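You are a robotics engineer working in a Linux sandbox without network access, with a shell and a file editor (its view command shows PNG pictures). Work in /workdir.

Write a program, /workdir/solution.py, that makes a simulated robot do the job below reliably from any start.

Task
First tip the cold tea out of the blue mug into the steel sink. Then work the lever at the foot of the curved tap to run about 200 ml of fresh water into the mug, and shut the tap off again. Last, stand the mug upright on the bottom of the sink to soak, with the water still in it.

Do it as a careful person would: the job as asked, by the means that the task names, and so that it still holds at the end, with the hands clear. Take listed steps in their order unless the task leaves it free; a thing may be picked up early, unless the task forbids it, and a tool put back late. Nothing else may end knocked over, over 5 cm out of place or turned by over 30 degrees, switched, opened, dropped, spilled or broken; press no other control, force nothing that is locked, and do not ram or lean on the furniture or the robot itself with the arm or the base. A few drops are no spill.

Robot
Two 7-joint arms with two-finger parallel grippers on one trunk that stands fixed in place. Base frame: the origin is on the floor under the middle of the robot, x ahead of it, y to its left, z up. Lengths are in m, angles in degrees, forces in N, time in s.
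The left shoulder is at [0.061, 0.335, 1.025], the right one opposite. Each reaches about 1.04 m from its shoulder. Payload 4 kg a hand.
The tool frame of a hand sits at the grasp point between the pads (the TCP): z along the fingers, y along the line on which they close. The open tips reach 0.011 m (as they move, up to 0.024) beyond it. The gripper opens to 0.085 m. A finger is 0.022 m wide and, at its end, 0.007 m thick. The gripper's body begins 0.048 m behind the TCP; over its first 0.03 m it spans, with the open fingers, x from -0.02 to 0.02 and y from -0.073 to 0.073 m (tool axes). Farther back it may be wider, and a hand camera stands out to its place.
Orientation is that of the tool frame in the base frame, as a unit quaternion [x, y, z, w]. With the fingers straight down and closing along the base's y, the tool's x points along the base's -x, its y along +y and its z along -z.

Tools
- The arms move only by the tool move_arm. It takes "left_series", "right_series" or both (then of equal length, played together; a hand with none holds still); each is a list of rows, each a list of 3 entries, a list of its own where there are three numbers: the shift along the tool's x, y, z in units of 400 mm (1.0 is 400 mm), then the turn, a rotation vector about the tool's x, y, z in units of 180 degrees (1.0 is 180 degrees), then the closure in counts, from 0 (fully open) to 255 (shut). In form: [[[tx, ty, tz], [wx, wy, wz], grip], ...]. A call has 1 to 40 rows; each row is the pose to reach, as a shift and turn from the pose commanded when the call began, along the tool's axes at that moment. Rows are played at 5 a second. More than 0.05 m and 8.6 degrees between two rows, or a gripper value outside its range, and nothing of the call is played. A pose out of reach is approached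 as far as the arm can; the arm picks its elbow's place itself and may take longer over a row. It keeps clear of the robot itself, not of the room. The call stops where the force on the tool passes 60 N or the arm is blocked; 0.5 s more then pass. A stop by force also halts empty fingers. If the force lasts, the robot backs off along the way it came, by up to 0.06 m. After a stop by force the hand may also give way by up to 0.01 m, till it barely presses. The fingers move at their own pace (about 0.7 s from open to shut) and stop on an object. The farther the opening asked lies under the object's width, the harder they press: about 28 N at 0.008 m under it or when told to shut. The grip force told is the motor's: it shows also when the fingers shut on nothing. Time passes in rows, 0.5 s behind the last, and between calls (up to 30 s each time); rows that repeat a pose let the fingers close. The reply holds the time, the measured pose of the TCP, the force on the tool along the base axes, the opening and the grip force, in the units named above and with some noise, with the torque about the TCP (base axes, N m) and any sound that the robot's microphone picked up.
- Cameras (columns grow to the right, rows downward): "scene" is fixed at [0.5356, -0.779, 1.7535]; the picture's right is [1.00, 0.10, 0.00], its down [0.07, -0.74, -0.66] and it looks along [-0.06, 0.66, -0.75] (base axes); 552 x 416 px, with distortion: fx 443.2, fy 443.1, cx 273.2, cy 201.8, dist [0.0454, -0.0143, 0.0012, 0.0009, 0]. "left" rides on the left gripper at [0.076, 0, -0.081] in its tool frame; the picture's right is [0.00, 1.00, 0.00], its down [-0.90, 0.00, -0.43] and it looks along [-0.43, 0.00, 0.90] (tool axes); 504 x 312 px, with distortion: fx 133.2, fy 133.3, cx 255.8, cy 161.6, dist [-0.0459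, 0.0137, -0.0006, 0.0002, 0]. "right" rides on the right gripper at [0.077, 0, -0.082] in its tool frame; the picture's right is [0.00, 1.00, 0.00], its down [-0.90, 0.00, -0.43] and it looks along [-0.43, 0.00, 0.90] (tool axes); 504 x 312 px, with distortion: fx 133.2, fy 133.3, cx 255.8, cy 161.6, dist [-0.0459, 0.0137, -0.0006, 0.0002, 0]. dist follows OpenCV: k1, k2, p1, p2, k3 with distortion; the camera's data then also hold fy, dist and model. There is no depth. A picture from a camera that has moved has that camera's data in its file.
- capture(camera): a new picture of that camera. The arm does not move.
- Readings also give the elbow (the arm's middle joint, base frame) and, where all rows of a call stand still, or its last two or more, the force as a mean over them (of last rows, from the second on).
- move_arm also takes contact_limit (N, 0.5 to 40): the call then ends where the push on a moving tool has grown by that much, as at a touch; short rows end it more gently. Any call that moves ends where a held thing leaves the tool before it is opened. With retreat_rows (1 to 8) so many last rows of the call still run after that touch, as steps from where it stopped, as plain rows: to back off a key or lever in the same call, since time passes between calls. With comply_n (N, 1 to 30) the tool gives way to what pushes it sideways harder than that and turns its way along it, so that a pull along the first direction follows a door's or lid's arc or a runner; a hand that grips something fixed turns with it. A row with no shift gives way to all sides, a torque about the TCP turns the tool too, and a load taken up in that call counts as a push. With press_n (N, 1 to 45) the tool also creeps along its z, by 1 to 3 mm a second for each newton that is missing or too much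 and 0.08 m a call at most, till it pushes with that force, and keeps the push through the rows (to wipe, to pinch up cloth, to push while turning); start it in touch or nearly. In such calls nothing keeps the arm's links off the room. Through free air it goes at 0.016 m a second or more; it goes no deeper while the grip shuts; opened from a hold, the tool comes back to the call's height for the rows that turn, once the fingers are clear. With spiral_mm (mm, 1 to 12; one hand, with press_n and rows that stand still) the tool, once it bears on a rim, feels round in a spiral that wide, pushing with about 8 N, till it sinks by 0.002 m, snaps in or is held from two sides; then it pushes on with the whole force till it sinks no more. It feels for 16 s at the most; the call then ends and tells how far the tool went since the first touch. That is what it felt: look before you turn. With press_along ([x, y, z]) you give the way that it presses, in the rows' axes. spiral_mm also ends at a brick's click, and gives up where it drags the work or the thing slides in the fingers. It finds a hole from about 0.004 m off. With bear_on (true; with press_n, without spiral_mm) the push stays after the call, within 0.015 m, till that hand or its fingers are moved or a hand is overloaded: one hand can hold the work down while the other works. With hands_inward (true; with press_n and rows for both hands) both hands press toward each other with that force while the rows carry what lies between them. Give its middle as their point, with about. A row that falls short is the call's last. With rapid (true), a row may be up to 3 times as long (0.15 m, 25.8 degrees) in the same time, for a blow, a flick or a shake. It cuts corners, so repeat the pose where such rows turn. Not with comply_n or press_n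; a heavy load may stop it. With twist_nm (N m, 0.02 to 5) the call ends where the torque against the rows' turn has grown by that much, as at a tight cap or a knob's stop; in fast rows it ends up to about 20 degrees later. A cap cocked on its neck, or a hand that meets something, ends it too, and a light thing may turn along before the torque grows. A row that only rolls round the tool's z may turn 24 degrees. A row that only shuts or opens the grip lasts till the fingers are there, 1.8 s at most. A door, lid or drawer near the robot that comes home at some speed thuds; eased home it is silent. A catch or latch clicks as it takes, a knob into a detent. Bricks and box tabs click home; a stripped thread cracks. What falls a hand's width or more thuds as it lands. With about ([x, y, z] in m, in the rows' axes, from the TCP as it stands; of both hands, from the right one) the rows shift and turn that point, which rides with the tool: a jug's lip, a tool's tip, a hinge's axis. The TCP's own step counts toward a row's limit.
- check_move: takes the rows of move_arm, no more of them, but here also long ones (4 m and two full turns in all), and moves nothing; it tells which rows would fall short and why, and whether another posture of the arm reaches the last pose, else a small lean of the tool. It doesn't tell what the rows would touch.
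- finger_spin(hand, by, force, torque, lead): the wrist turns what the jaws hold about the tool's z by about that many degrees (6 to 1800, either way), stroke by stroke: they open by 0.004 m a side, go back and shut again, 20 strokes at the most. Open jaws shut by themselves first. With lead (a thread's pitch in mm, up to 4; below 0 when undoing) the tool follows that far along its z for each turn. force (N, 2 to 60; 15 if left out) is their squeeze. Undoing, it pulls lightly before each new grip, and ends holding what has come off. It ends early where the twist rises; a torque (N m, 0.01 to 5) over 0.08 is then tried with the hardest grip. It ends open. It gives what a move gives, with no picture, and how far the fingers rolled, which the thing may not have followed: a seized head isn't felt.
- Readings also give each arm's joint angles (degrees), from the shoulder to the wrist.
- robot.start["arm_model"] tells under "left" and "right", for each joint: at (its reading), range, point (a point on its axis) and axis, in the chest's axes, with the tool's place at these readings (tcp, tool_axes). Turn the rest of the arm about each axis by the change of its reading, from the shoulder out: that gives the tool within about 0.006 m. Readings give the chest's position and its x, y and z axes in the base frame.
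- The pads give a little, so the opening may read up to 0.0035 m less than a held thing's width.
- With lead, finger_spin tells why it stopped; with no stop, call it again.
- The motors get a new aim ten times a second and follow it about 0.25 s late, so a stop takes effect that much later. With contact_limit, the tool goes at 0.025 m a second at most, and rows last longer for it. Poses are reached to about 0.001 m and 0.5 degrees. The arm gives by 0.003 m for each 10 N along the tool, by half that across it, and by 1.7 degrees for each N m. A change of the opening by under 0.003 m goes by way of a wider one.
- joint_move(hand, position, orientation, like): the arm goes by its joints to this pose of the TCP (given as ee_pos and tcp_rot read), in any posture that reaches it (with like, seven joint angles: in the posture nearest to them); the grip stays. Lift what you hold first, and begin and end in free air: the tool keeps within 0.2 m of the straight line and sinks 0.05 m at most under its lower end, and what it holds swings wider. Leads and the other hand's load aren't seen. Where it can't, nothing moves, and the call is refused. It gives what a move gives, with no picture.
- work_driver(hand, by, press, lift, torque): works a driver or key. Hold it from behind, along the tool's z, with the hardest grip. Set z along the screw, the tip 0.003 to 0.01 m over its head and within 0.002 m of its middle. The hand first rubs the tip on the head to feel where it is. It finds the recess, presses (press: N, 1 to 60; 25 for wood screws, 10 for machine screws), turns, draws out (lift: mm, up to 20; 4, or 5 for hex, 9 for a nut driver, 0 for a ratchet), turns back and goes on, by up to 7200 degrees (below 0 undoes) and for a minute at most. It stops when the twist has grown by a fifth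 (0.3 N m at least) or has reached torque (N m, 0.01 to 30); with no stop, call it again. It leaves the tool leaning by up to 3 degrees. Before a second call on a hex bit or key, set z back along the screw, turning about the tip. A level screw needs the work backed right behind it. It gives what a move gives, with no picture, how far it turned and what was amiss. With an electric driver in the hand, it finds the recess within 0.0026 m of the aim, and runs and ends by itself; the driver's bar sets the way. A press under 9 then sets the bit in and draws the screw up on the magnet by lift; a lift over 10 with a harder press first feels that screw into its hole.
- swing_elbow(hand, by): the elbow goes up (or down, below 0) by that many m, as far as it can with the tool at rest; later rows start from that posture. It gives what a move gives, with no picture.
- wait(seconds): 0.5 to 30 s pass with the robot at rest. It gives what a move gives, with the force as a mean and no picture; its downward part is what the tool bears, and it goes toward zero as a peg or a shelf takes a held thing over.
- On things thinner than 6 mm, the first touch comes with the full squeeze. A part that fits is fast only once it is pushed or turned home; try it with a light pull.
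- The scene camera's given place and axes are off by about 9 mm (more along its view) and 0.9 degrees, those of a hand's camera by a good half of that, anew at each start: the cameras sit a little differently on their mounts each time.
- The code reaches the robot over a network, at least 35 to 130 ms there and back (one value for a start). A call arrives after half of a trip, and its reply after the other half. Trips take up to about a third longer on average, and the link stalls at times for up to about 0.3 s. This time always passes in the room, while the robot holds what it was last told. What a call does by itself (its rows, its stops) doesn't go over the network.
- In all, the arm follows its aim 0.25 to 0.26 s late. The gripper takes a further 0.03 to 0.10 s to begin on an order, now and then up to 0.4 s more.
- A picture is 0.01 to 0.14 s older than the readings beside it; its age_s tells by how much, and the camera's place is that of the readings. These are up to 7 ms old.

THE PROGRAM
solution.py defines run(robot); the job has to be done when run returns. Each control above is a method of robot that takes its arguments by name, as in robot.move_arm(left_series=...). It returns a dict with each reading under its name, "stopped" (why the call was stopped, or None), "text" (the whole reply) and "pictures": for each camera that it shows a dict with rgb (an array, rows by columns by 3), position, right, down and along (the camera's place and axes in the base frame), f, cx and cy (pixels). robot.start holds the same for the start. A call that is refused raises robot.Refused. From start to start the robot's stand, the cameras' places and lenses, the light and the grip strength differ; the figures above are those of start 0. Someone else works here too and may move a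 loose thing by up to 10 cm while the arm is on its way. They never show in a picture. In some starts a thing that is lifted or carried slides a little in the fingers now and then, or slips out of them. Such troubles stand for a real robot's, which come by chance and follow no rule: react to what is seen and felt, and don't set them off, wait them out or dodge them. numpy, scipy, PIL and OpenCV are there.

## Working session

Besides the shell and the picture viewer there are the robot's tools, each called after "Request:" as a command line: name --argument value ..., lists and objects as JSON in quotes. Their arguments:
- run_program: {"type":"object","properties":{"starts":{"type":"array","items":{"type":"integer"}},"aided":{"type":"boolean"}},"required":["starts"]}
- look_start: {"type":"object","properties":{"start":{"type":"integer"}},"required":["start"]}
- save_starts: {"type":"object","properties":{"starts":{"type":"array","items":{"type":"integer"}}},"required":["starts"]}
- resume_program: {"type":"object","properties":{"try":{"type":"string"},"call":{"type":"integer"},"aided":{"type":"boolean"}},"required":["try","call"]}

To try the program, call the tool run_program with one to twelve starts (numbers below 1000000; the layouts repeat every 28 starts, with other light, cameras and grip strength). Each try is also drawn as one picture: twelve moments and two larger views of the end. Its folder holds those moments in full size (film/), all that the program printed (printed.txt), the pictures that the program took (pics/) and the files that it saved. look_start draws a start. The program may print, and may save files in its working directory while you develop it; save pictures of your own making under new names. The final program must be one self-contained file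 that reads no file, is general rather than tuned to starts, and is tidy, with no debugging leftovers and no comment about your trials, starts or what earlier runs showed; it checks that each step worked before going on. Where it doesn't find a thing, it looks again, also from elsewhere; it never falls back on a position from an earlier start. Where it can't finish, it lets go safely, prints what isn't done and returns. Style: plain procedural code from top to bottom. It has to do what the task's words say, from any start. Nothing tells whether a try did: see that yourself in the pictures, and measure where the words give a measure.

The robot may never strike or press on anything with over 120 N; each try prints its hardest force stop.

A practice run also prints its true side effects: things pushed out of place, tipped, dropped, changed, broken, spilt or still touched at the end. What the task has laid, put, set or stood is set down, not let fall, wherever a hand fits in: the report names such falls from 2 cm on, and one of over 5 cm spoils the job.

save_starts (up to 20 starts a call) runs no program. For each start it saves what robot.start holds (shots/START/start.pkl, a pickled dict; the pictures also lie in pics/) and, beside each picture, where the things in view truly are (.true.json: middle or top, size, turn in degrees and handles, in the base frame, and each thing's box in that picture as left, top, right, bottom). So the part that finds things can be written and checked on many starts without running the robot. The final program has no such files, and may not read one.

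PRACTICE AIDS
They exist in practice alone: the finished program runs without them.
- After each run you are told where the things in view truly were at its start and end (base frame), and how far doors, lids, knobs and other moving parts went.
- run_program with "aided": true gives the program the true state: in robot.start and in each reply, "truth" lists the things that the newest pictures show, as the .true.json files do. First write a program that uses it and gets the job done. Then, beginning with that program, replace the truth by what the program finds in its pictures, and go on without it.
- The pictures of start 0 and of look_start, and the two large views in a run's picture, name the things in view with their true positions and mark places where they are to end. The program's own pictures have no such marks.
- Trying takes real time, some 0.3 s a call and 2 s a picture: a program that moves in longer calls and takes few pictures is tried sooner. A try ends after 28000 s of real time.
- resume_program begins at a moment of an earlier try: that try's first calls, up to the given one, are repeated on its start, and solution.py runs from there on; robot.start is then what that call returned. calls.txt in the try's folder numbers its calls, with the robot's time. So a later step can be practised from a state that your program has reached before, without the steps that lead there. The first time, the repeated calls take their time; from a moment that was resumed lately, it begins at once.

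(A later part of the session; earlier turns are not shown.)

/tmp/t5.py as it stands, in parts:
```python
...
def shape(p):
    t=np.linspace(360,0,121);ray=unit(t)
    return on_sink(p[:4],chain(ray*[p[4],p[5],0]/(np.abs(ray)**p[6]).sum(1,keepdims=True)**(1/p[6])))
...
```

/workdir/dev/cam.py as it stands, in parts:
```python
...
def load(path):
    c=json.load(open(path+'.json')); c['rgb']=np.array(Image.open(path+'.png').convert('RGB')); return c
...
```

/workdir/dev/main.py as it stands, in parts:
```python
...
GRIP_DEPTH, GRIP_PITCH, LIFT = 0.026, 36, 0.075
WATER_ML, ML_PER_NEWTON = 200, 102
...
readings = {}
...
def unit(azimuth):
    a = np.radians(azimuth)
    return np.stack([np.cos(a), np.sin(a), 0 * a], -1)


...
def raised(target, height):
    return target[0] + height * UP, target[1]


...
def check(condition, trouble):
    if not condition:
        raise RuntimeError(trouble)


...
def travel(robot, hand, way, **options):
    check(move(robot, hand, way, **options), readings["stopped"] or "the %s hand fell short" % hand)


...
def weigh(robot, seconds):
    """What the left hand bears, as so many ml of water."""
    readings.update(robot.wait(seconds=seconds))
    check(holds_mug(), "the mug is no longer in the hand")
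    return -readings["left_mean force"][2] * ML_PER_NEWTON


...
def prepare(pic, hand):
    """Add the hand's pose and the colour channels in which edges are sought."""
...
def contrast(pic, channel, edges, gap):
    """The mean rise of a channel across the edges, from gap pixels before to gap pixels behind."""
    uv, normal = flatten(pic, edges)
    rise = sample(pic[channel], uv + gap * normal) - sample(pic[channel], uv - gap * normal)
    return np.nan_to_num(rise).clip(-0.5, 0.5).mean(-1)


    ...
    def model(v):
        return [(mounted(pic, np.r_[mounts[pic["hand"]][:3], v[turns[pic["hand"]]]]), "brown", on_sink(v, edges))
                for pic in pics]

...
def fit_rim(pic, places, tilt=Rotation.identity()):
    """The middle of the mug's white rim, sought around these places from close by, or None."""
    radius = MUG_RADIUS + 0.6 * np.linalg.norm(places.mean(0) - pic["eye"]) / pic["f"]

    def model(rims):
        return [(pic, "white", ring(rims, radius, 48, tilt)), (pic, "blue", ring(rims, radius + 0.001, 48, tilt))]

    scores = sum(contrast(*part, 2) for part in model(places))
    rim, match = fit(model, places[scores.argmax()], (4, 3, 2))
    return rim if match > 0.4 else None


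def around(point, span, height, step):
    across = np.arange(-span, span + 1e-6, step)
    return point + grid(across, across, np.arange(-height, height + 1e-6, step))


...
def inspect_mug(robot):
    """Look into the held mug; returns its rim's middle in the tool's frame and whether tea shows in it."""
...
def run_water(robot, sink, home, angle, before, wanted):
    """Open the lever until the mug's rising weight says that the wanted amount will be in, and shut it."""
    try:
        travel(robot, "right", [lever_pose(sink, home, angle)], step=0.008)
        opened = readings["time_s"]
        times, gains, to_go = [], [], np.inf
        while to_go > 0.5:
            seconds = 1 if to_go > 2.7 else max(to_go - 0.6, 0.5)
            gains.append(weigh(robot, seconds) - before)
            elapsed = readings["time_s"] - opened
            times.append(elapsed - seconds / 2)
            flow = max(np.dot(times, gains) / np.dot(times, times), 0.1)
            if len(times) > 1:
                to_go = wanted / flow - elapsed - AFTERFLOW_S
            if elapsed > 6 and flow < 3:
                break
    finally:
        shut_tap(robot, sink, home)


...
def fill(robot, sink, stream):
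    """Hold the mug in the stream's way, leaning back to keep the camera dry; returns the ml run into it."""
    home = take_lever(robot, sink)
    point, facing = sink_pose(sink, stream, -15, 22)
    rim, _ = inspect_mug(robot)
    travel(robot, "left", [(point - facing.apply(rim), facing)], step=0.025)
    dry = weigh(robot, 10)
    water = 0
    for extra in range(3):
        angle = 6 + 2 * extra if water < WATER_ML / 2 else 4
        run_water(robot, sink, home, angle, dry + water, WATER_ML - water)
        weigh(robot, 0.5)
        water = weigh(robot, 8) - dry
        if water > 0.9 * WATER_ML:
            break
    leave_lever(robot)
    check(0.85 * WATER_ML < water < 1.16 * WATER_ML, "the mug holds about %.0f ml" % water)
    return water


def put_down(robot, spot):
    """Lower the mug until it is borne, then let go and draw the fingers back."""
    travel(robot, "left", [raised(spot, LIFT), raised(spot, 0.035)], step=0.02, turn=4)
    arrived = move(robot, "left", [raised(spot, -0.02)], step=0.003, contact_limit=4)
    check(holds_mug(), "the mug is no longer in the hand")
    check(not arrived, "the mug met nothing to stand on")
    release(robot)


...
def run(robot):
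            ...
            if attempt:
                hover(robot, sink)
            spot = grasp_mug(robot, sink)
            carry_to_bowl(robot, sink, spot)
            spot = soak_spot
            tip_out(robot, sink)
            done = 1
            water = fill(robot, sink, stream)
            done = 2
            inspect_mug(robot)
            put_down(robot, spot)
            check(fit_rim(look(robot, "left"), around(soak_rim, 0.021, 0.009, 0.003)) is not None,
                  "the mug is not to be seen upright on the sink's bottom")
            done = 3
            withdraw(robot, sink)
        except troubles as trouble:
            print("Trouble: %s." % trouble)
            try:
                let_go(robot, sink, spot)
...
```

View /tmp/v.png

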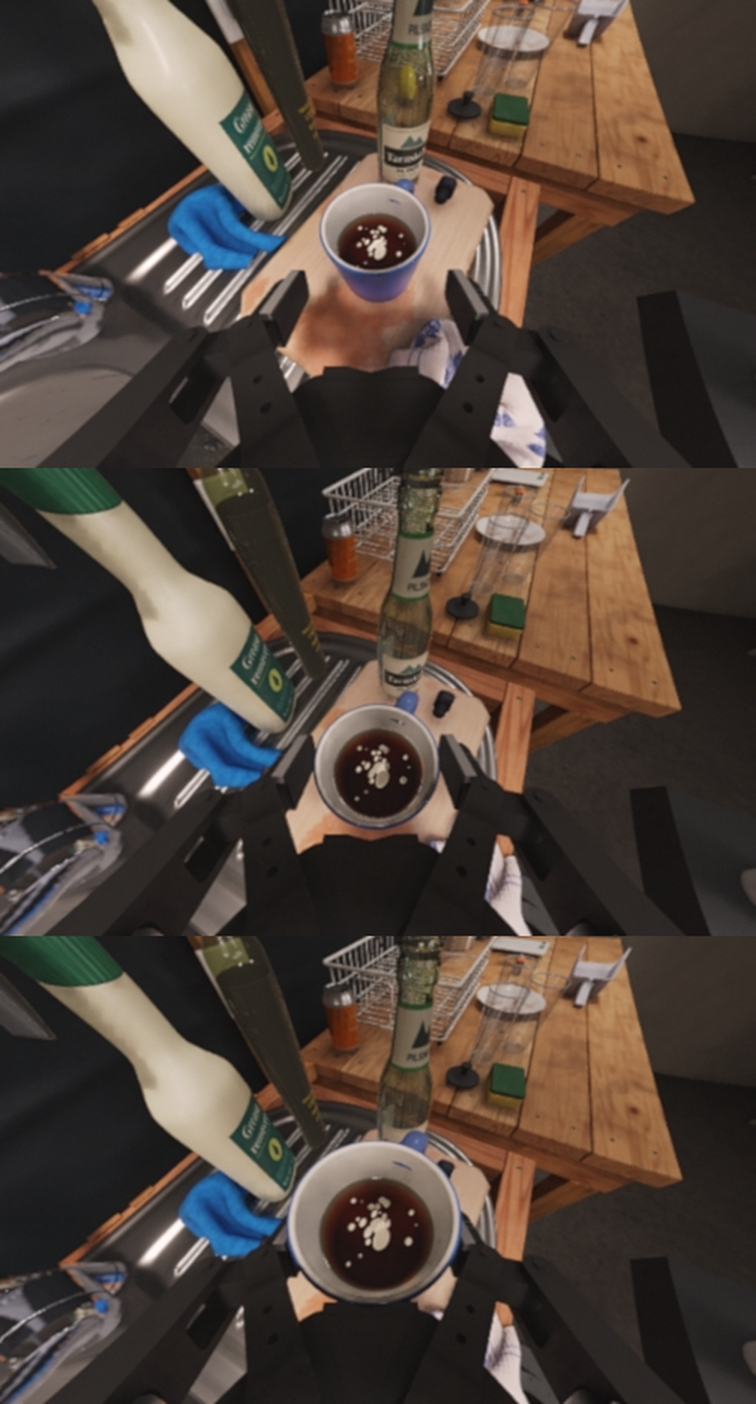

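```bash
cd /workdir && for d in runs/012_start*; do echo "== $d"; grep -E "search_mug|inspect_mug|handle_az|find_stream|fill ->" $d/log.txt | sed -E 's/^ *[0-9.]+ //; s/inspect_mug -> //' | tr '\n' ' ' | cut -c1-420; echo; grep " fit ->" $d/log.txt | sed -E 's/.*, ([0-9.]+)\)$/\1/' | tr '\n' ' '; echo; done
```

```text
== runs/012_start100
find_stream -> [0.0737 0.1848 0.071 ] search_mug -> [ 0.7181 -0.2055  0.9912] handle_azimuth -> -90 ([ 0.023   0.0004 -0.0122], True) ([ 0.023   0.0003 -0.013 ], True) ([ 0.0235  0.0001 -0.0127], False) ([ 0.0235  0.0001 -0.0126], False) fill -> 193.8 ([ 0.023   0.0001 -0.0127], False) 

0.9405 0.9643 0.7458 0.6417 0.8438 0.8646 0.7396 0.7917 0.7083 0.7083 0.7188 0.5938 
== runs/012_start101
find_stream -> [0.0705 0.1828 0.071 ] search_mug -> [ 0.6696 -0.2059  0.994 ] handle_azimuth -> -90 ([ 0.0234 -0.0001 -0.0126], True) ([ 0.0239 -0.0002 -0.0127], True) ([ 0.0243 -0.0002 -0.0127], False) ([ 0.0243 -0.0002 -0.0127], False) fill -> 202.98 ([ 0.0241 -0.0002 -0.0128], False) 

0.9643 0.9286 0.7708 0.6694 0.8542 0.8854 0.7604 0.8125 0.8438 0.8229 0.8125 0.5729 
== runs/012_start102
find_stream -> [0.0705 0.1828 0.071 ] search_mug -> [ 0.67   -0.2558  0.9945] handle_azimuth -> -90 ([ 0.0236  0.0001 -0.0122], True) ([ 0.0128  0.0002 -0.006 ], True) ([ 0.0127  0.0002 -0.0058], False) ([ 0.0128 -0.0001 -0.0057], False) fill -> 214.2 ([ 0.0134  0.0002 -0.0063], False) 

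0.9524 0.9524 0.7667 0.6806 0.8438 0.8646 0.8333 0.6562 0.6458 0.6042 0.6667 0.6771 
== runs/012_start103
find_stream -> [0.0705 0.1828 0.071 ] search_mug -> [ 0.713  -0.1985  0.9926] handle_azimuth -> -85 ([ 0.0226 -0.0002 -0.0114], True) ([ 0.0233 -0.0002 -0.0115], True) ([ 0.0175  0.0001 -0.0078], False) ([ 0.0175  0.0002 -0.0078], False) fill -> 202.98 ([ 0.0178 -0.0002 -0.0077], False) 

0.9643 0.881 0.7583 0.6778 0.8438 0.9167 0.8229 0.8438 0.8333 0.8333 0.7708 0.6667 
== runs/012_start104
find_stream -> [0.0721 0.1838 0.071 ] search_mug -> [ 0.6706 -0.2061  0.9938] handle_azimuth -> -90 ([ 0.0233 -0.0005 -0.0126], True) ([ 0.0189 -0.     -0.0105], True) ([ 0.0136 -0.0001 -0.008 ], False) ([ 0.0136 -0.0001 -0.0082], False) fill -> 188.7 ([ 0.0145 -0.0001 -0.0079], False) 

0.9643 0.8929 0.7708 0.6861 0.8438 0.9167 0.8125 0.7292 0.6667 0.6667 0.6458 0.6562 
== runs/012_start105
find_stream -> [0.0721 0.1838 0.071 ] search_mug -> [ 0.6643 -0.2506  0.9943] handle_azimuth -> -85 ([ 0.0234 -0.0011 -0.0121], True) ([ 0.0202 -0.0004 -0.0102], True) ([ 0.0208 -0.0003 -0.0108], False) ([ 0.0207 -0.0003 -0.0107], False) fill -> 186.66 ([ 0.0207 -0.0005 -0.0104], False) 

0.9286 0.8929 0.7708 0.6861 0.8438 0.9375 0.8229 0.7917 0.8229 0.8229 0.7396 0.6146 
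== runs/012_start106
find_stream -> [0.0721 0.1838 0.071 ] search_mug -> [ 0.7195 -0.2057  0.9933] handle_azimuth -> -90 ([ 0.0221 -0.0006 -0.0123], True) ([ 0.0228  0.     -0.0123], True) ([ 0.0228 -0.0001 -0.0121], False) ([ 0.0227 -0.0002 -0.0122], False) fill -> 213.18 ([ 0.0224 -0.0002 -0.0122], False) 

0.9286 0.9405 0.7417 0.6556 0.8229 0.875 0.8333 0.7917 0.7708 0.7708 0.7812 0.5833 
== runs/012_start107
find_stream -> [0.0721 0.1838 0.071 ] search_mug -> [ 0.6631 -0.1999  0.9927] handle_azimuth -> -85 ([ 0.0241  0.0004 -0.011 ], True) ([ 0.0246  0.0001 -0.0109], True) ([ 0.0248 -0.0001 -0.011 ], False) ([ 0.0247 -0.     -0.0111], False) fill -> 218.28 ([ 0.0245  0.     -0.0108], False) 

0.9524 0.9167 0.7458 0.6861 0.8542 0.9271 0.75 0.875 0.8854 0.875 0.8229 0.6042 
== runs/012_start108
find_stream -> [0.0721 0.1838 0.071 ] search_mug -> [ 0.6691 -0.2057  0.9926] handle_azimuth -> -90 ([ 0.0234  0.0006 -0.0118], True) ([ 0.0235  0.     -0.0127], True) ([ 0.0236  0.0005 -0.0127], False) ([ 0.0236  0.0005 -0.0126], False) fill -> 202.98 ([ 0.0236  0.0001 -0.0123], False) 

0.9643 0.9048 0.75 0.6722 0.8021 0.8646 0.7292 0.7812 0.8229 0.8125 0.75 0.5938 
== runs/012_start109
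find_stream -> [0.069  0.1818 0.071 ] search_mug -> [ 0.6631 -0.1993  0.9937] handle_azimuth -> -85 ([ 0.0233  0.0006 -0.0119], True) ([ 0.0238  0.0001 -0.0128], True) ([ 0.024  -0.0002 -0.0129], False) ([ 0.024  -0.     -0.0126], False) fill -> 208.08 ([ 0.0239  0.0003 -0.0122], False) 

0.9881 0.9524 0.7583 0.6722 0.8438 0.8542 0.7604 0.7604 0.7708 0.7708 0.7292 0.5417 
== runs/012_start110
find_stream -> [0.0705 0.1828 0.071 ] search_mug -> [ 0.6684 -0.2047  0.9918] handle_azimuth -> -90 search_mug -> [ 0.6684 -0.2047  0.9918] handle_azimuth -> -90 ([ 0.022   0.0005 -0.0106], True) ([ 0.0229  0.0002 -0.0115], True) ([ 0.023   0.     -0.0117], False) ([ 0.0231 -0.     -0.0117], False) fill -> 216.24 ([ 0.023  -0.0001 -0.0114], False) 

0.9643 0.9524 0.7542 0.6639 0.8229 0.8438 0.3333 0.8125 0.8438 0.7188 0.8125 0.6979 0.6979 0.7604 0.5521 
== runs/012_start111
find_stream -> [0.0721 0.1838 0.071 ] search_mug -> [ 0.6697 -0.2063  0.9934] handle_azimuth -> -90 ([ 0.0237 -0.0007 -0.0124], True) ([ 0.0244 -0.0002 -0.0128], True) ([ 0.0252  0.     -0.0126], False) ([ 0.0251  0.     -0.0126], False) fill -> 215.22 ([ 0.0251 -0.0005 -0.0128], False) 

0.9762 0.9048 0.7417 0.6722 0.8542 0.8646 0.6979 0.7812 0.8125 0.7917 0.8125 0.5417 
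```

```bash
cd /workdir && sed -n '/take_lever/,$p' runs/012_start107/log.txt | cut -c1-200; echo; sed -n '/take_lever/,$p' runs/012_start105/log.txt | cut -c1-200
```

```text
  90.3 take_lever -> ([ 0.8012 -0.015   1.0141], rot[-5.7 39.9 -4.3])
  90.3 #40 move_arm left [0.7589, 0.149, 0.9586] F [-0.2, 0.2, -2.2] M [-0.01, 0.05, 0.03] 0.0771 [40, 44, 29, 108, -10, -32, -15]  
  91.1 #41 capture left [] []
  91.1 fit -> ([0.7579 0.1491 0.9857], 0.875)
  91.1 inspect_mug -> ([ 0.0247 -0.     -0.0111], False)
  91.1 #42 move_arm left [0.8362, 0.1599, 0.925] F [0.4, 0.7, -3.5] M [0.03, 0.0, 0.0] 0.0771 [21, 51, 16, 94, 14, -34, -22]  
 103.3 weigh -> 303.96
 103.3 #44 move_arm right [0.7935, -0.015, 1.0047] F [1.3, 3.4, 1.1] M [0.12, -0.13, 0.09] 0.0222 [36, 46, 1, 71, 68, 35, -86]  
 105.9 weigh -> 316.2
 107.4 weigh -> 333.54
 109.0 weigh -> 379.44
 110.5 weigh -> 413.1
 112.1 weigh -> 399.84
 113.6 weigh -> 423.3
 116.2 weigh -> 472.26
 116.2 #52 move_arm right [0.7997, -0.015, 1.0135] F [-3.3, 1.9, 0.4] M [-0.08, 0.17, 0.19] 0.0222 [30, 48, -9, 61, 57, 44, -68]  
 117.1 #53 move_arm right [0.801, -0.015, 1.0152] F [0.0, 3.6, 0.6] M [0.01, -0.07, -0.01] 0.0222 [28, 49, -12, 56, 53, 47, -62] stopped in row 9 (right hand): the force on the tool changed by as much
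 120.4 weigh -> 489.6
 129.0 weigh -> 483.48
 129.0 #56 move_arm right [0.7951, -0.0148, 1.0077] F [-1.4, 3.5, 0.8] M [0.16, -0.05, 0.15] 0.0222 [34, 46, -2, 68, 63, 37, -79]  
 131.5 weigh -> 495.72
 133.0 weigh -> 536.52
 133.0 #59 move_arm right [0.8001, -0.0148, 1.0143] F [-3.2, 3.3, 1.1] M [-0.19, 0.09, -0.35] 0.0222 [30, 48, -8, 60, 56, 44, -67]  
 134.0 #60 move_arm right [0.8011, -0.0147, 1.0152] F [-1.4, 3.7, 0.9] M [-0.02, 0.03, -0.06] 0.0222 [29, 49, -11, 57, 53, 47, -62] stopped in row 7 (right hand): the force on the tool changed by as m
 137.2 weigh -> 490.62
 145.7 weigh -> 522.24
 145.7 #63 move_arm right [0.801, -0.0146, 1.0151] F [-0.2, 0.1, -0.4] M [0.0, 0.03, -0.01] 0.0519 [29, 49, -11, 57, 53, 47, -62]  
 148.1 #64 move_arm right [0.7582, -0.0115, 1.0543] F [0.1, 0.6, 0.5] M [-0.03, -0.02, 0.01] 0.0519 [31, 42, -11, 62, 52, 49, -64]  
 149.7 #65 move_arm right [0.6038, 0.004, 1.1984] F [0.1, -0.7, -0.7] M [0.03, -0.01, -0.02] 0.0519 [40, 24, -13, 68, 48, 67, -63]  
 151.6 #66 joint_move right [0.4498, -0.42, 1.2402] F [-0.4, 0.6, -0.5] M [-0.02, -0.01, -0.03] 0.0519 [32, -18, 53, 95, -20, 66, 53]  
 158.2 fill -> 218.28
 158.2 #67 move_arm left [0.8367, 0.1597, 0.9252] F [-0.9, 1.0, -5.3] M [0.05, 0.05, 0.0] 0.0771 [21, 51, 16, 94, 14, -33, -22]  
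 159.0 #68 capture left [] []
 159.0 fit -> ([0.8359 0.1598 0.952 ], 0.8229)
 159.0 inspect_mug -> ([ 0.0245  0.     -0.0108], False)
 159.0 #69 move_arm left [0.8212, 0.1586, 0.8337] F [0.3, 0.3, -5.1] M [-0.01, 0.06, -0.02] 0.0771 [21, 55, 13, 89, 14, -18, -23]  
 162.0 #70 move_arm left [0.821, 0.1586, 0.7995] F [0.2, -0.7, -2.5] M [-0.08, 0.06, 0.0] 0.0771 [21, 59, 14, 89, 13, -22, -23] stopped in row 15 (left hand): the force on the tool changed by as much 
 165.5 #71 move_arm left [0.821, 0.1586, 0.7995] F [-0.5, -0.2, 0.0] M [0.03, -0.02, -0.01] 0.0851 [21, 59, 14, 89, 13, -22, -23]  
 166.8 #72 move_arm left [0.7491, 0.1731, 0.8518] F [-0.1, -0.2, 0.2] M [-0.03, -0.01, -0.01] 0.0851 [24, 48, 15, 105, 12, -27, -21]  
 168.6 #73 move_arm left [0.749, 0.1731, 0.8518] F [-0.6, -0.1, -0.5] M [0.0, -0.02, 0.0] 0.0851 [24, 48, 15, 105, 12, -27, -20]  
 169.4 #74 capture left [] []
 169.4 fit -> ([0.8238 0.1577 0.8271], 0.6042)
 169.4 #75 move_arm left [0.624, 0.1621, 1.0821] F [-0.7, 0.1, 0.3] M [-0.02, -0.01, 0.01] 0.0851 [19, 13, 10, 124, 36, -26, -28]  

  92.6 take_lever -> ([ 0.8023 -0.0651  1.0144], rot[-5.2 39.8 -4. ])
  92.6 #40 move_arm left [0.7591, 0.0981, 0.961] F [0.2, 0.2, -3.8] M [0.01, 0.06, 0.0] 0.0772 [48, 46, 34, 104, -17, -28, -14]  
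  93.5 #41 capture left [] []
  93.5 fit -> ([0.7569 0.0986 0.9842], 0.8229)
  93.5 inspect_mug -> ([ 0.0207 -0.0003 -0.0107], False)
  93.5 #42 move_arm left [0.8382, 0.1088, 0.9311] F [-0.4, -0.5, -3.2] M [0.02, 0.06, 0.04] 0.0772 [28, 52, 19, 91, 7, -29, -20]  
 106.0 weigh -> 297.84
 106.0 #44 move_arm right [0.7951, -0.065, 1.006] F [-1.2, 2.9, 2.5] M [0.18, -0.01, 0.08] 0.0223 [31, 43, 1, 77, 73, 30, -89]  
 108.8 weigh -> 303.96
 110.5 weigh -> 319.26
 112.1 weigh -> 343.74
 113.7 weigh -> 402.9
 115.4 weigh -> 401.88
 117.0 weigh -> 412.08
 118.7 weigh -> 450.84
 120.4 weigh -> 459.
 120.4 #53 move_arm right [0.8008, -0.0649, 1.0138] F [-2.6, 2.0, 0.5] M [-0.11, 0.08, -0.25] 0.0223 [25, 44, -9, 68, 59, 38, -69]  
 121.5 #54 move_arm right [0.8025, -0.0649, 1.0154] F [-1.8, 2.0, 1.1] M [0.13, -0.01, 0.29] 0.0223 [23, 45, -13, 63, 54, 43, -61] stopped in row 10 (right hand): the force on the tool changed by as m
 125.2 weigh -> 482.46
 133.8 weigh -> 484.5
 133.8 #57 move_arm right [0.803, -0.0676, 1.0153] F [-0.4, -0.5, 0.6] M [0.04, -0.03, 0.0] 0.052 [22, 45, -13, 64, 54, 43, -61]  
 135.5 #58 move_arm right [0.7605, -0.0636, 1.056] F [-1.0, -0.1, -0.5] M [-0.01, -0.01, -0.01] 0.052 [24, 38, -13, 69, 53, 45, -62]  
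 137.1 #59 move_arm right [0.6079, -0.0502, 1.203] F [0.4, 0.0, 1.1] M [0.04, 0.01, 0.03] 0.052 [32, 19, -17, 73, 46, 64, -59]  
 139.1 #60 joint_move right [0.45, -0.4199, 1.2397] F [-0.1, -1.3, 0.4] M [0.01, -0.01, -0.03] 0.052 [32, -18, 54, 95, -20, 66, 52]  
 145.6 fill -> 186.66
 145.6 #61 move_arm left [0.8384, 0.1094, 0.9307] F [-0.8, -0.1, -5.3] M [0.02, 0.08, -0.01] 0.0772 [28, 52, 19, 91, 7, -29, -21]  
 146.5 #62 capture left [] []
 146.5 fit -> ([0.8367 0.1102 0.9538], 0.7396)
 146.5 inspect_mug -> ([ 0.0207 -0.0005 -0.0104], False)
 146.5 #63 move_arm left [0.8231, 0.1094, 0.8346] F [0.5, -0.7, -4.6] M [0.0, 0.05, 0.02] 0.0772 [28, 56, 16, 86, 7, -14, -22]  
 148.8 #64 move_arm left [0.8211, 0.1084, 0.8036] F [-0.7, 0.2, -1.4] M [-0.01, -0.06, -0.03] 0.0772 [28, 60, 17, 86, 5, -18, -22] stopped in row 14 (left hand): the force on the tool changed by as mu
 152.2 #65 move_arm left [0.8211, 0.1084, 0.8036] F [-1.1, 0.2, 0.2] M [0.02, 0.02, 0.0] 0.0854 [28, 60, 17, 86, 5, -18, -22]  
 153.7 #66 move_arm left [0.7497, 0.1224, 0.8564] F [0.2, 0.4, 1.3] M [-0.01, 0.0, -0.01] 0.0854 [32, 49, 19, 102, 4, -22, -20]  
 155.7 #67 move_arm left [0.7498, 0.1223, 0.8565] F [0.9, 0.2, -1.1] M [0.01, 0.03, 0.02] 0.0854 [32, 49, 19, 102, 4, -22, -20]  
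 156.6 #68 capture left [] []
 156.6 fit -> ([0.8216 0.1089 0.8278], 0.6146)
 156.6 #69 move_arm left [0.6249, 0.1142, 1.0858] F [0.0, 0.3, 0.4] M [0.02, 0.02, 0.0] 0.0854 [29, 14, 13, 121, 23, -22, -21]  
```

```bash
cd /workdir && for d in runs/010_start* runs/011_start* runs/012_start*; do echo -n "$d: "; grep -E "weigh ->" $d/log.txt | awk '{printf "%s ", $4}'; echo; done; python3 - <<'E'
import pickle,numpy as np
from PIL import Image
ims=[]
for s in (100,104,105,107,108,111):
    P=pickle.load(open(f'/workdir/runs/012_start{s}/pics.pkl','rb'))
    ims.append(np.hstack([P[i]['rgb'][90:270,166:346] for i in (-3,-2,-1)]))
a=np.vstack([np.hstack(ims[i:i+2]) for i in (0,2,4)])
Image.fromarray(a).resize((a.shape[1]*3//2,a.shape[0]*3//2),Image.LANCZOS).save('/tmp/v.png')
E
```

```text
runs/010_start30: 4.99 3. 3.04 3.05 3.57 3.69 3.93 3.88 4.14 4.5 4.88 
runs/010_start31: 4.81 3.01 2.95 3.12 3.1 3.67 3.55 3.93 3.96 4.37 4.53 4.98 
runs/010_start32: 4.79 3. 2.93 3.05 3.11 3.33 3.7 3.8 3.98 4.01 4.21 4.54 5.02 
runs/010_start33: 4.74 3.15 2.93 3.16 3.33 3.35 3.61 3.97 4.08 4.23 4.45 4.8 
runs/010_start34: 4.88 2.81 2.97 3.11 3.21 3.55 3.62 3.98 4.06 4.61 4.77 
runs/010_start35: 4.74 3.04 2.88 3.19 3.36 3.37 3.56 3.82 3.85 4.14 4.58 4.75 
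runs/010_start36: 4.96 2.99 2.92 2.97 3.51 3.25 3.59 3.79 3.71 4.16 4.65 4.5 4.98 
runs/010_start37: 5.16 3.01 2.94 3.11 3.28 3.54 3.64 3.99 4.27 4.13 4.51 4.99 
runs/011_start38: 306. 297.84 304.98 333.54 363.12 378.42 396.78 459. 472.26 489.6 498.78 292.74 296.82 316.2 336.6 347.82 383.52 388.62 445.74 456.96 506.94 492.66 
runs/011_start39: 298.86 301.92 324.36 338.64 364.14 404.94 412.08 433.5 475.32 524.28 502.86 301.92 295.8 318.24 341.7 355.98 371.28 398.82 448.8 457.98 490.62 487.56 
runs/011_start40: 281.52 304.98 317.22 332.52 341.7 400.86 422.28 441.66 468.18 494.7 510. 302.94 292.74 318.24 328.44 363.12 395.76 393.72 433.5 453.9 479.4 497.76 
runs/012_start100: 294.78 302.94 314.16 347.82 351.9 376.38 389.64 400.86 444.72 464.1 461.04 468.18 496.74 
runs/012_start101: 296.82 298.86 317.22 342.72 328.44 385.56 395.76 435.54 454.92 465.12 506.94 501.84 
runs/012_start102: 304.98 295.8 326.4 352.92 365.16 372.3 399.84 412.08 452.88 487.56 480.42 510. 
runs/012_start103: 311.1 296.82 311.1 309.06 319.26 358.02 417.18 436.56 427.38 478.38 510. 499.8 
runs/012_start104: 306. 298.86 316.2 350.88 345.78 413.1 410.04 437.58 476.34 446.76 487.56 
runs/012_start105: 284.58 297.84 303.96 319.26 343.74 402.9 401.88 412.08 450.84 459. 482.46 484.5 
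runs/012_start106: 296.82 311.1 311.1 330.48 386.58 360.06 389.64 431.46 445.74 474.3 507.96 525.3 524.28 
runs/012_start107: 301.92 303.96 316.2 333.54 379.44 413.1 399.84 423.3 472.26 489.6 483.48 495.72 536.52 490.62 522.24 
runs/012_start108: 300.9 301.92 310.08 337.62 373.32 371.28 417.18 435.54 469.2 486.54 504.9 
runs/012_start109: 303.96 293.76 325.38 327.42 335.58 380.46 396.78 421.26 439.62 488.58 513.06 501.84 
runs/012_start110: 297.84 300.9 331.5 339.66 355.98 372.3 408. 441.66 483.48 507.96 517.14 
runs/012_start111: 307.02 291.72 325.38 320.28 349.86 376.38 372.3 415.14 459. 485.52 505.92 506.94 
```

View /tmp/v.png

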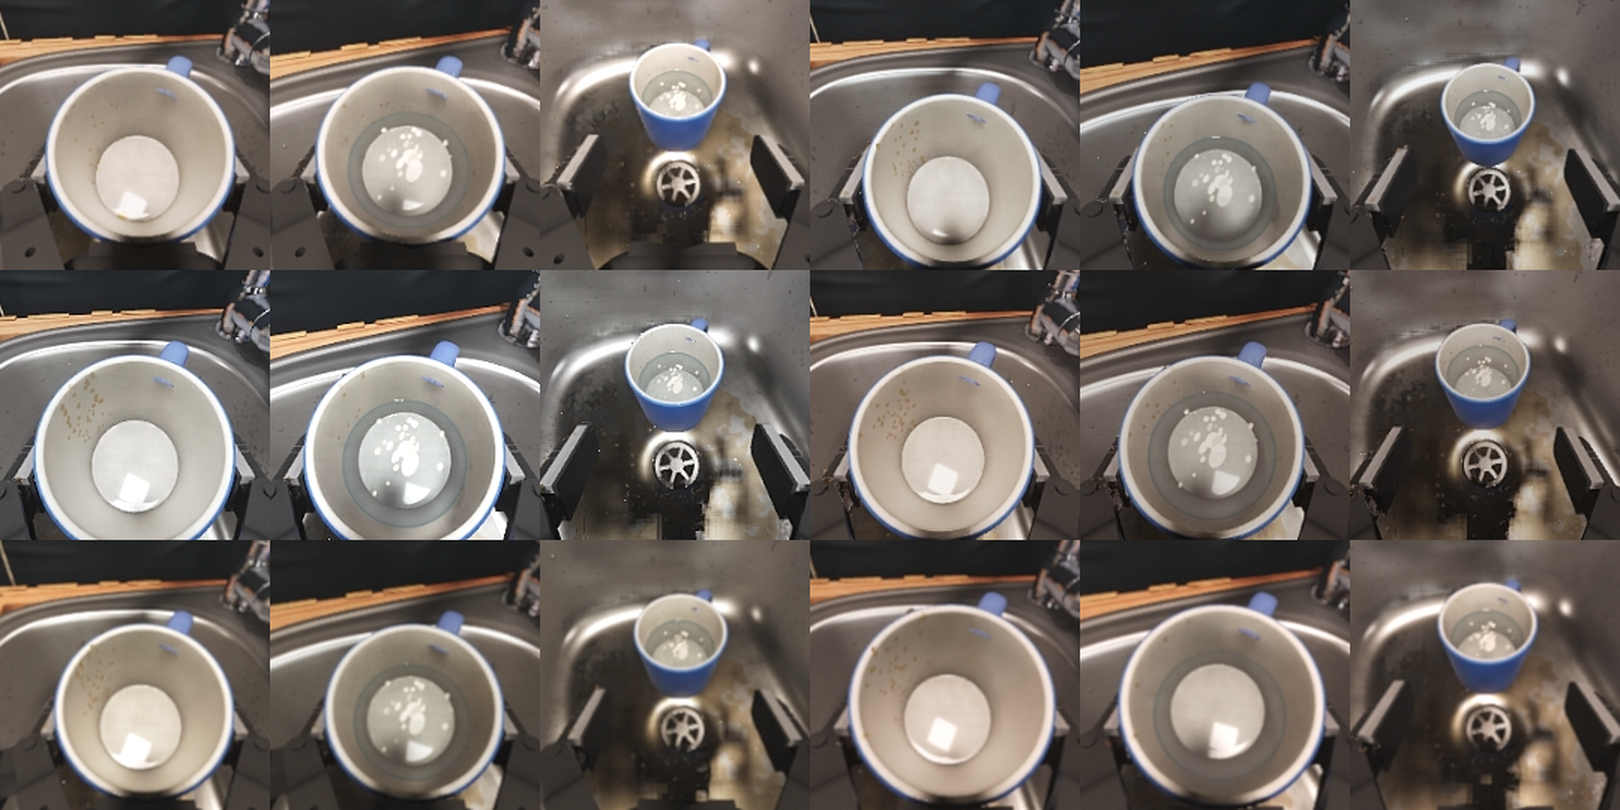

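```bash
cd /workdir && python3 - <<'E'
s=open('dev/main.py').read()
def rep(a,b):
    global s
    assert s.count(a)==1,a
    s=s.replace(a,b)
rep("""    travel(robot, "left", [raised(spot, LIFT), raised(spot, 0.035)], step=0.02, turn=4)
""","""    travel(robot, "left", [raised(spot, LIFT)], step=0.02, turn=4)
""")
rep("""            seconds = 1 if to_go > 2.7 else max(to_go - 0.6, 0.5)
""","""            seconds = 2 if to_go > 3.7 else max(to_go - 0.6, 0.5)
""")
rep("""            if elapsed > 6 and flow < 3:
""","""            if elapsed > 8 and flow < 3:
""")
rep("""    dry = weigh(robot, 10)
    water = 0
    for extra in range(3):
        angle = 6 + 2 * extra if water < WATER_ML / 2 else 4
        run_water(robot, sink, home, angle, dry + water, WATER_ML - water)
        weigh(robot, 0.5)
        water = weigh(robot, 8) - dry
""","""    dry = weigh(robot, 20)
    water = 0
    for extra in range(3):
        angle = 5 + 2 * extra if water < WATER_ML / 2 else 3.5
        run_water(robot, sink, home, angle, dry + water, WATER_ML - water)
        weigh(robot, 0.5)
        early, late = weigh(robot, 8), weigh(robot, 8)
        check(late - early < 30, "the water is still running")
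        water = (early + late) / 2 - dry
""")
rep("""            done = 2
            inspect_mug(robot)
""","""            done = 2
""")
open('dev/main.py','w').write(s)
E
cat /tmp/t8.py | head -30
cat > /tmp/t9.py <<'E'
import sys,pickle,numpy as np,re
sys.path.insert(0,'/workdir/dev')
import main as M
from scipy.spatial.transform import Rotation
def prep(p):
    M.readings[p['hand']+'_ee_pos']=p['tcp'];M.readings[p['hand']+'_tcp_rot']=p['rotation'].as_quat()
    return M.prepare(p,p['hand'])
rng=np.random.default_rng(0)
last={}
_fit=M.fit
def fit(*a,**k):
    r=_fit(*a,**k);last['m']=r[1];return r
M.fit=fit
for s in range(100,108):
    P=pickle.load(open(f'/workdir/runs/012_start{s}/pics.pkl','rb'))
    for idx,span in ((5,.021),(6,.003)):
        p=prep(P[idx])
        sh={0:(.05,.05),3:(.05,.05),6:(.05,.05),2:(0,0),5:(0,0)}.get(s-100,(0,.05))
        true=M.fit_rim(p,M.around(np.array([.67+sh[0],-.249+sh[1],.994]),.012,.012,.003))
        out=[]
        for k in range(25):
            a=rng.uniform(0,360);d=rng.uniform(.01,.1)
            r=M.fit_rim(p,M.around(true+d*M.unit(a),span,span,.003))
            out.append((d,None if r is None else np.linalg.norm(r-true),last['m']))
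        bad=[(round(d,3),round(e,3),round(m,2)) for d,e,m in out if e is not None and e>.003]
        print(s,idx,'found',sum(e is not None for d,e,m in out),'maxrej %.2f'%max(m for d,e,m in out if e is None),'bad',bad)
E
python3 /tmp/t9.py
```

```text
import sys,glob,pickle,re;sys.path.insert(0,'/workdir/dev')
import main as M
from main import *
from PIL import Image,ImageDraw
np.set_printoptions(suppress=True,precision=4,linewidth=170)
def chans(p):
    M.readings.update({p['hand']+'_ee_pos':p['tcp'],p['hand']+'_tcp_rot':p['rotation'].as_quat()});return prepare(p,p['hand'])
R=[]
for d in sorted(glob.glob('/workdir/runs/0[01][09]_start*')):
    P=[chans(p) for p in pickle.load(open(d+'/pics.pkl','rb'))]
    f=[np.array(re.search(r'\[(.*)\]',l).group(1).split(),float) for l in open(d+'/log.txt') if ' fit ->' in l]
    v=f[3];mt={'left':np.r_[f[0],v[4:7]],'right':np.r_[f[1],v[7:]]}
    R.append((d,v[:4],[mounted(p,mt[p['hand']]) for p in P[:3]],P))
def arch(p):
    x,y,az,Rr,zc,end=p[:6];a=np.radians(np.linspace(20,end,25))[:,None]
    return np.array([x,y,zc])+Rr*(1-np.cos(a))*unit(az)+Rr*np.sin(a)*UP
def edges(pic,sink,p):
    c=on_sink(sink,arch(p));n=np.cross(np.gradient(c,axis=0),c-pic['eye']);n*=p[6]/np.linalg.norm(n,axis=1,keepdims=True)
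    return np.concatenate([chain((c+n)[::-1]),chain(c-n)])
from scipy.optimize import differential_evolution
sub=[(v,s) for _,s,V,_ in R[:6] for v in (V[0],V[2])]
def cost(p): return -np.mean([contrast(v,'white',edges(v,s,p),2.5) for v,s in sub])
r=differential_evolution(cost,[(.18,.205),(-.01,.01),(118,130),(.09,.12),(.15,.24),(165,166),(-.0135,.0135)],maxiter=35,popsize=8,seed=1,polish=False);print(r.x,r.fun)
p,q=fit(lambda p:[(v,'white',edges(v,s,p)) for _,s,V,_ in R for v in V],r.x,(3,2),np.array([.001,.001,.001,.001,.001,10,.001]));print(p,q,arch(p)[-1])
for d,s,V,P in R:
    az=np.arange(80,215,1.)
    sc=np.array([sum(contrast(v,'white',edges(v,s,np.r_[p[:2],a,p[3:]]),2) for v in V)/3 for a in az]);b=az[sc.argmax()]
    w,q=fit(lambda a:[(v,'white',edges(v,s,np.r_[p[:2],a,p[3:]])) for v in V],[b],(3,2))
    print(d[-11:],b,sc.max().round(2),sc[np.abs(az-b)>10].max().round(2),w,round(q,2))
W=Image.new('RGB',(504*3,312*4))
100 5 found 4 maxrej 0.33 bad []
100 6 found 0 maxrej 0.31 bad []
101 5 found 7 maxrej 0.33 bad []
101 6 found 0 maxrej 0.24 bad []
102 5 found 5 maxrej 0.31 bad []
102 6 found 1 maxrej 0.25 bad []
103 5 found 5 maxrej 0.32 bad []
103 6 found 0 maxrej 0.34 bad []
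104 5 found 3 maxrej 0.31 bad [(0.09, np.float64(0.187), np.float64(0.42))]
104 6 found 0 maxrej 0.29 bad []
105 5 found 3 maxrej 0.34 bad []
105 6 found 0 maxrej 0.31 bad []
106 5 found 0 maxrej 0.33 bad []
106 6 found 0 maxrej 0.27 bad []
107 5 found 5 maxrej 0.34 bad []
107 6 found 2 maxrej 0.30 bad []
```

```bash
cd /workdir && python3 - <<'E'
s=open('dev/main.py').read()
def rep(a,b):
    global s
    assert s.count(a)==1,a
    s=s.replace(a,b)
rep("""    scores = sum(contrast(*part, 2) for part in model(places))
    rim, match = fit(model, places[scores.argmax()], (4, 3, 2))
    return rim if match > 0.4 else None
""","""    guess = places[np.argmax(sum(contrast(*part, 2) for part in model(places)))]
    rim, match = fit(model, guess, (4, 3, 2))
    return rim if match > 0.4 and np.linalg.norm(rim - guess) < 0.02 else None
""")
open('dev/main.py','w').write(s)
E
python3 /tmp/t9.py | grep -v "bad \[\]"; cat dev/main.py dev/debug.py > solution.py
```

```text
(no output)
```

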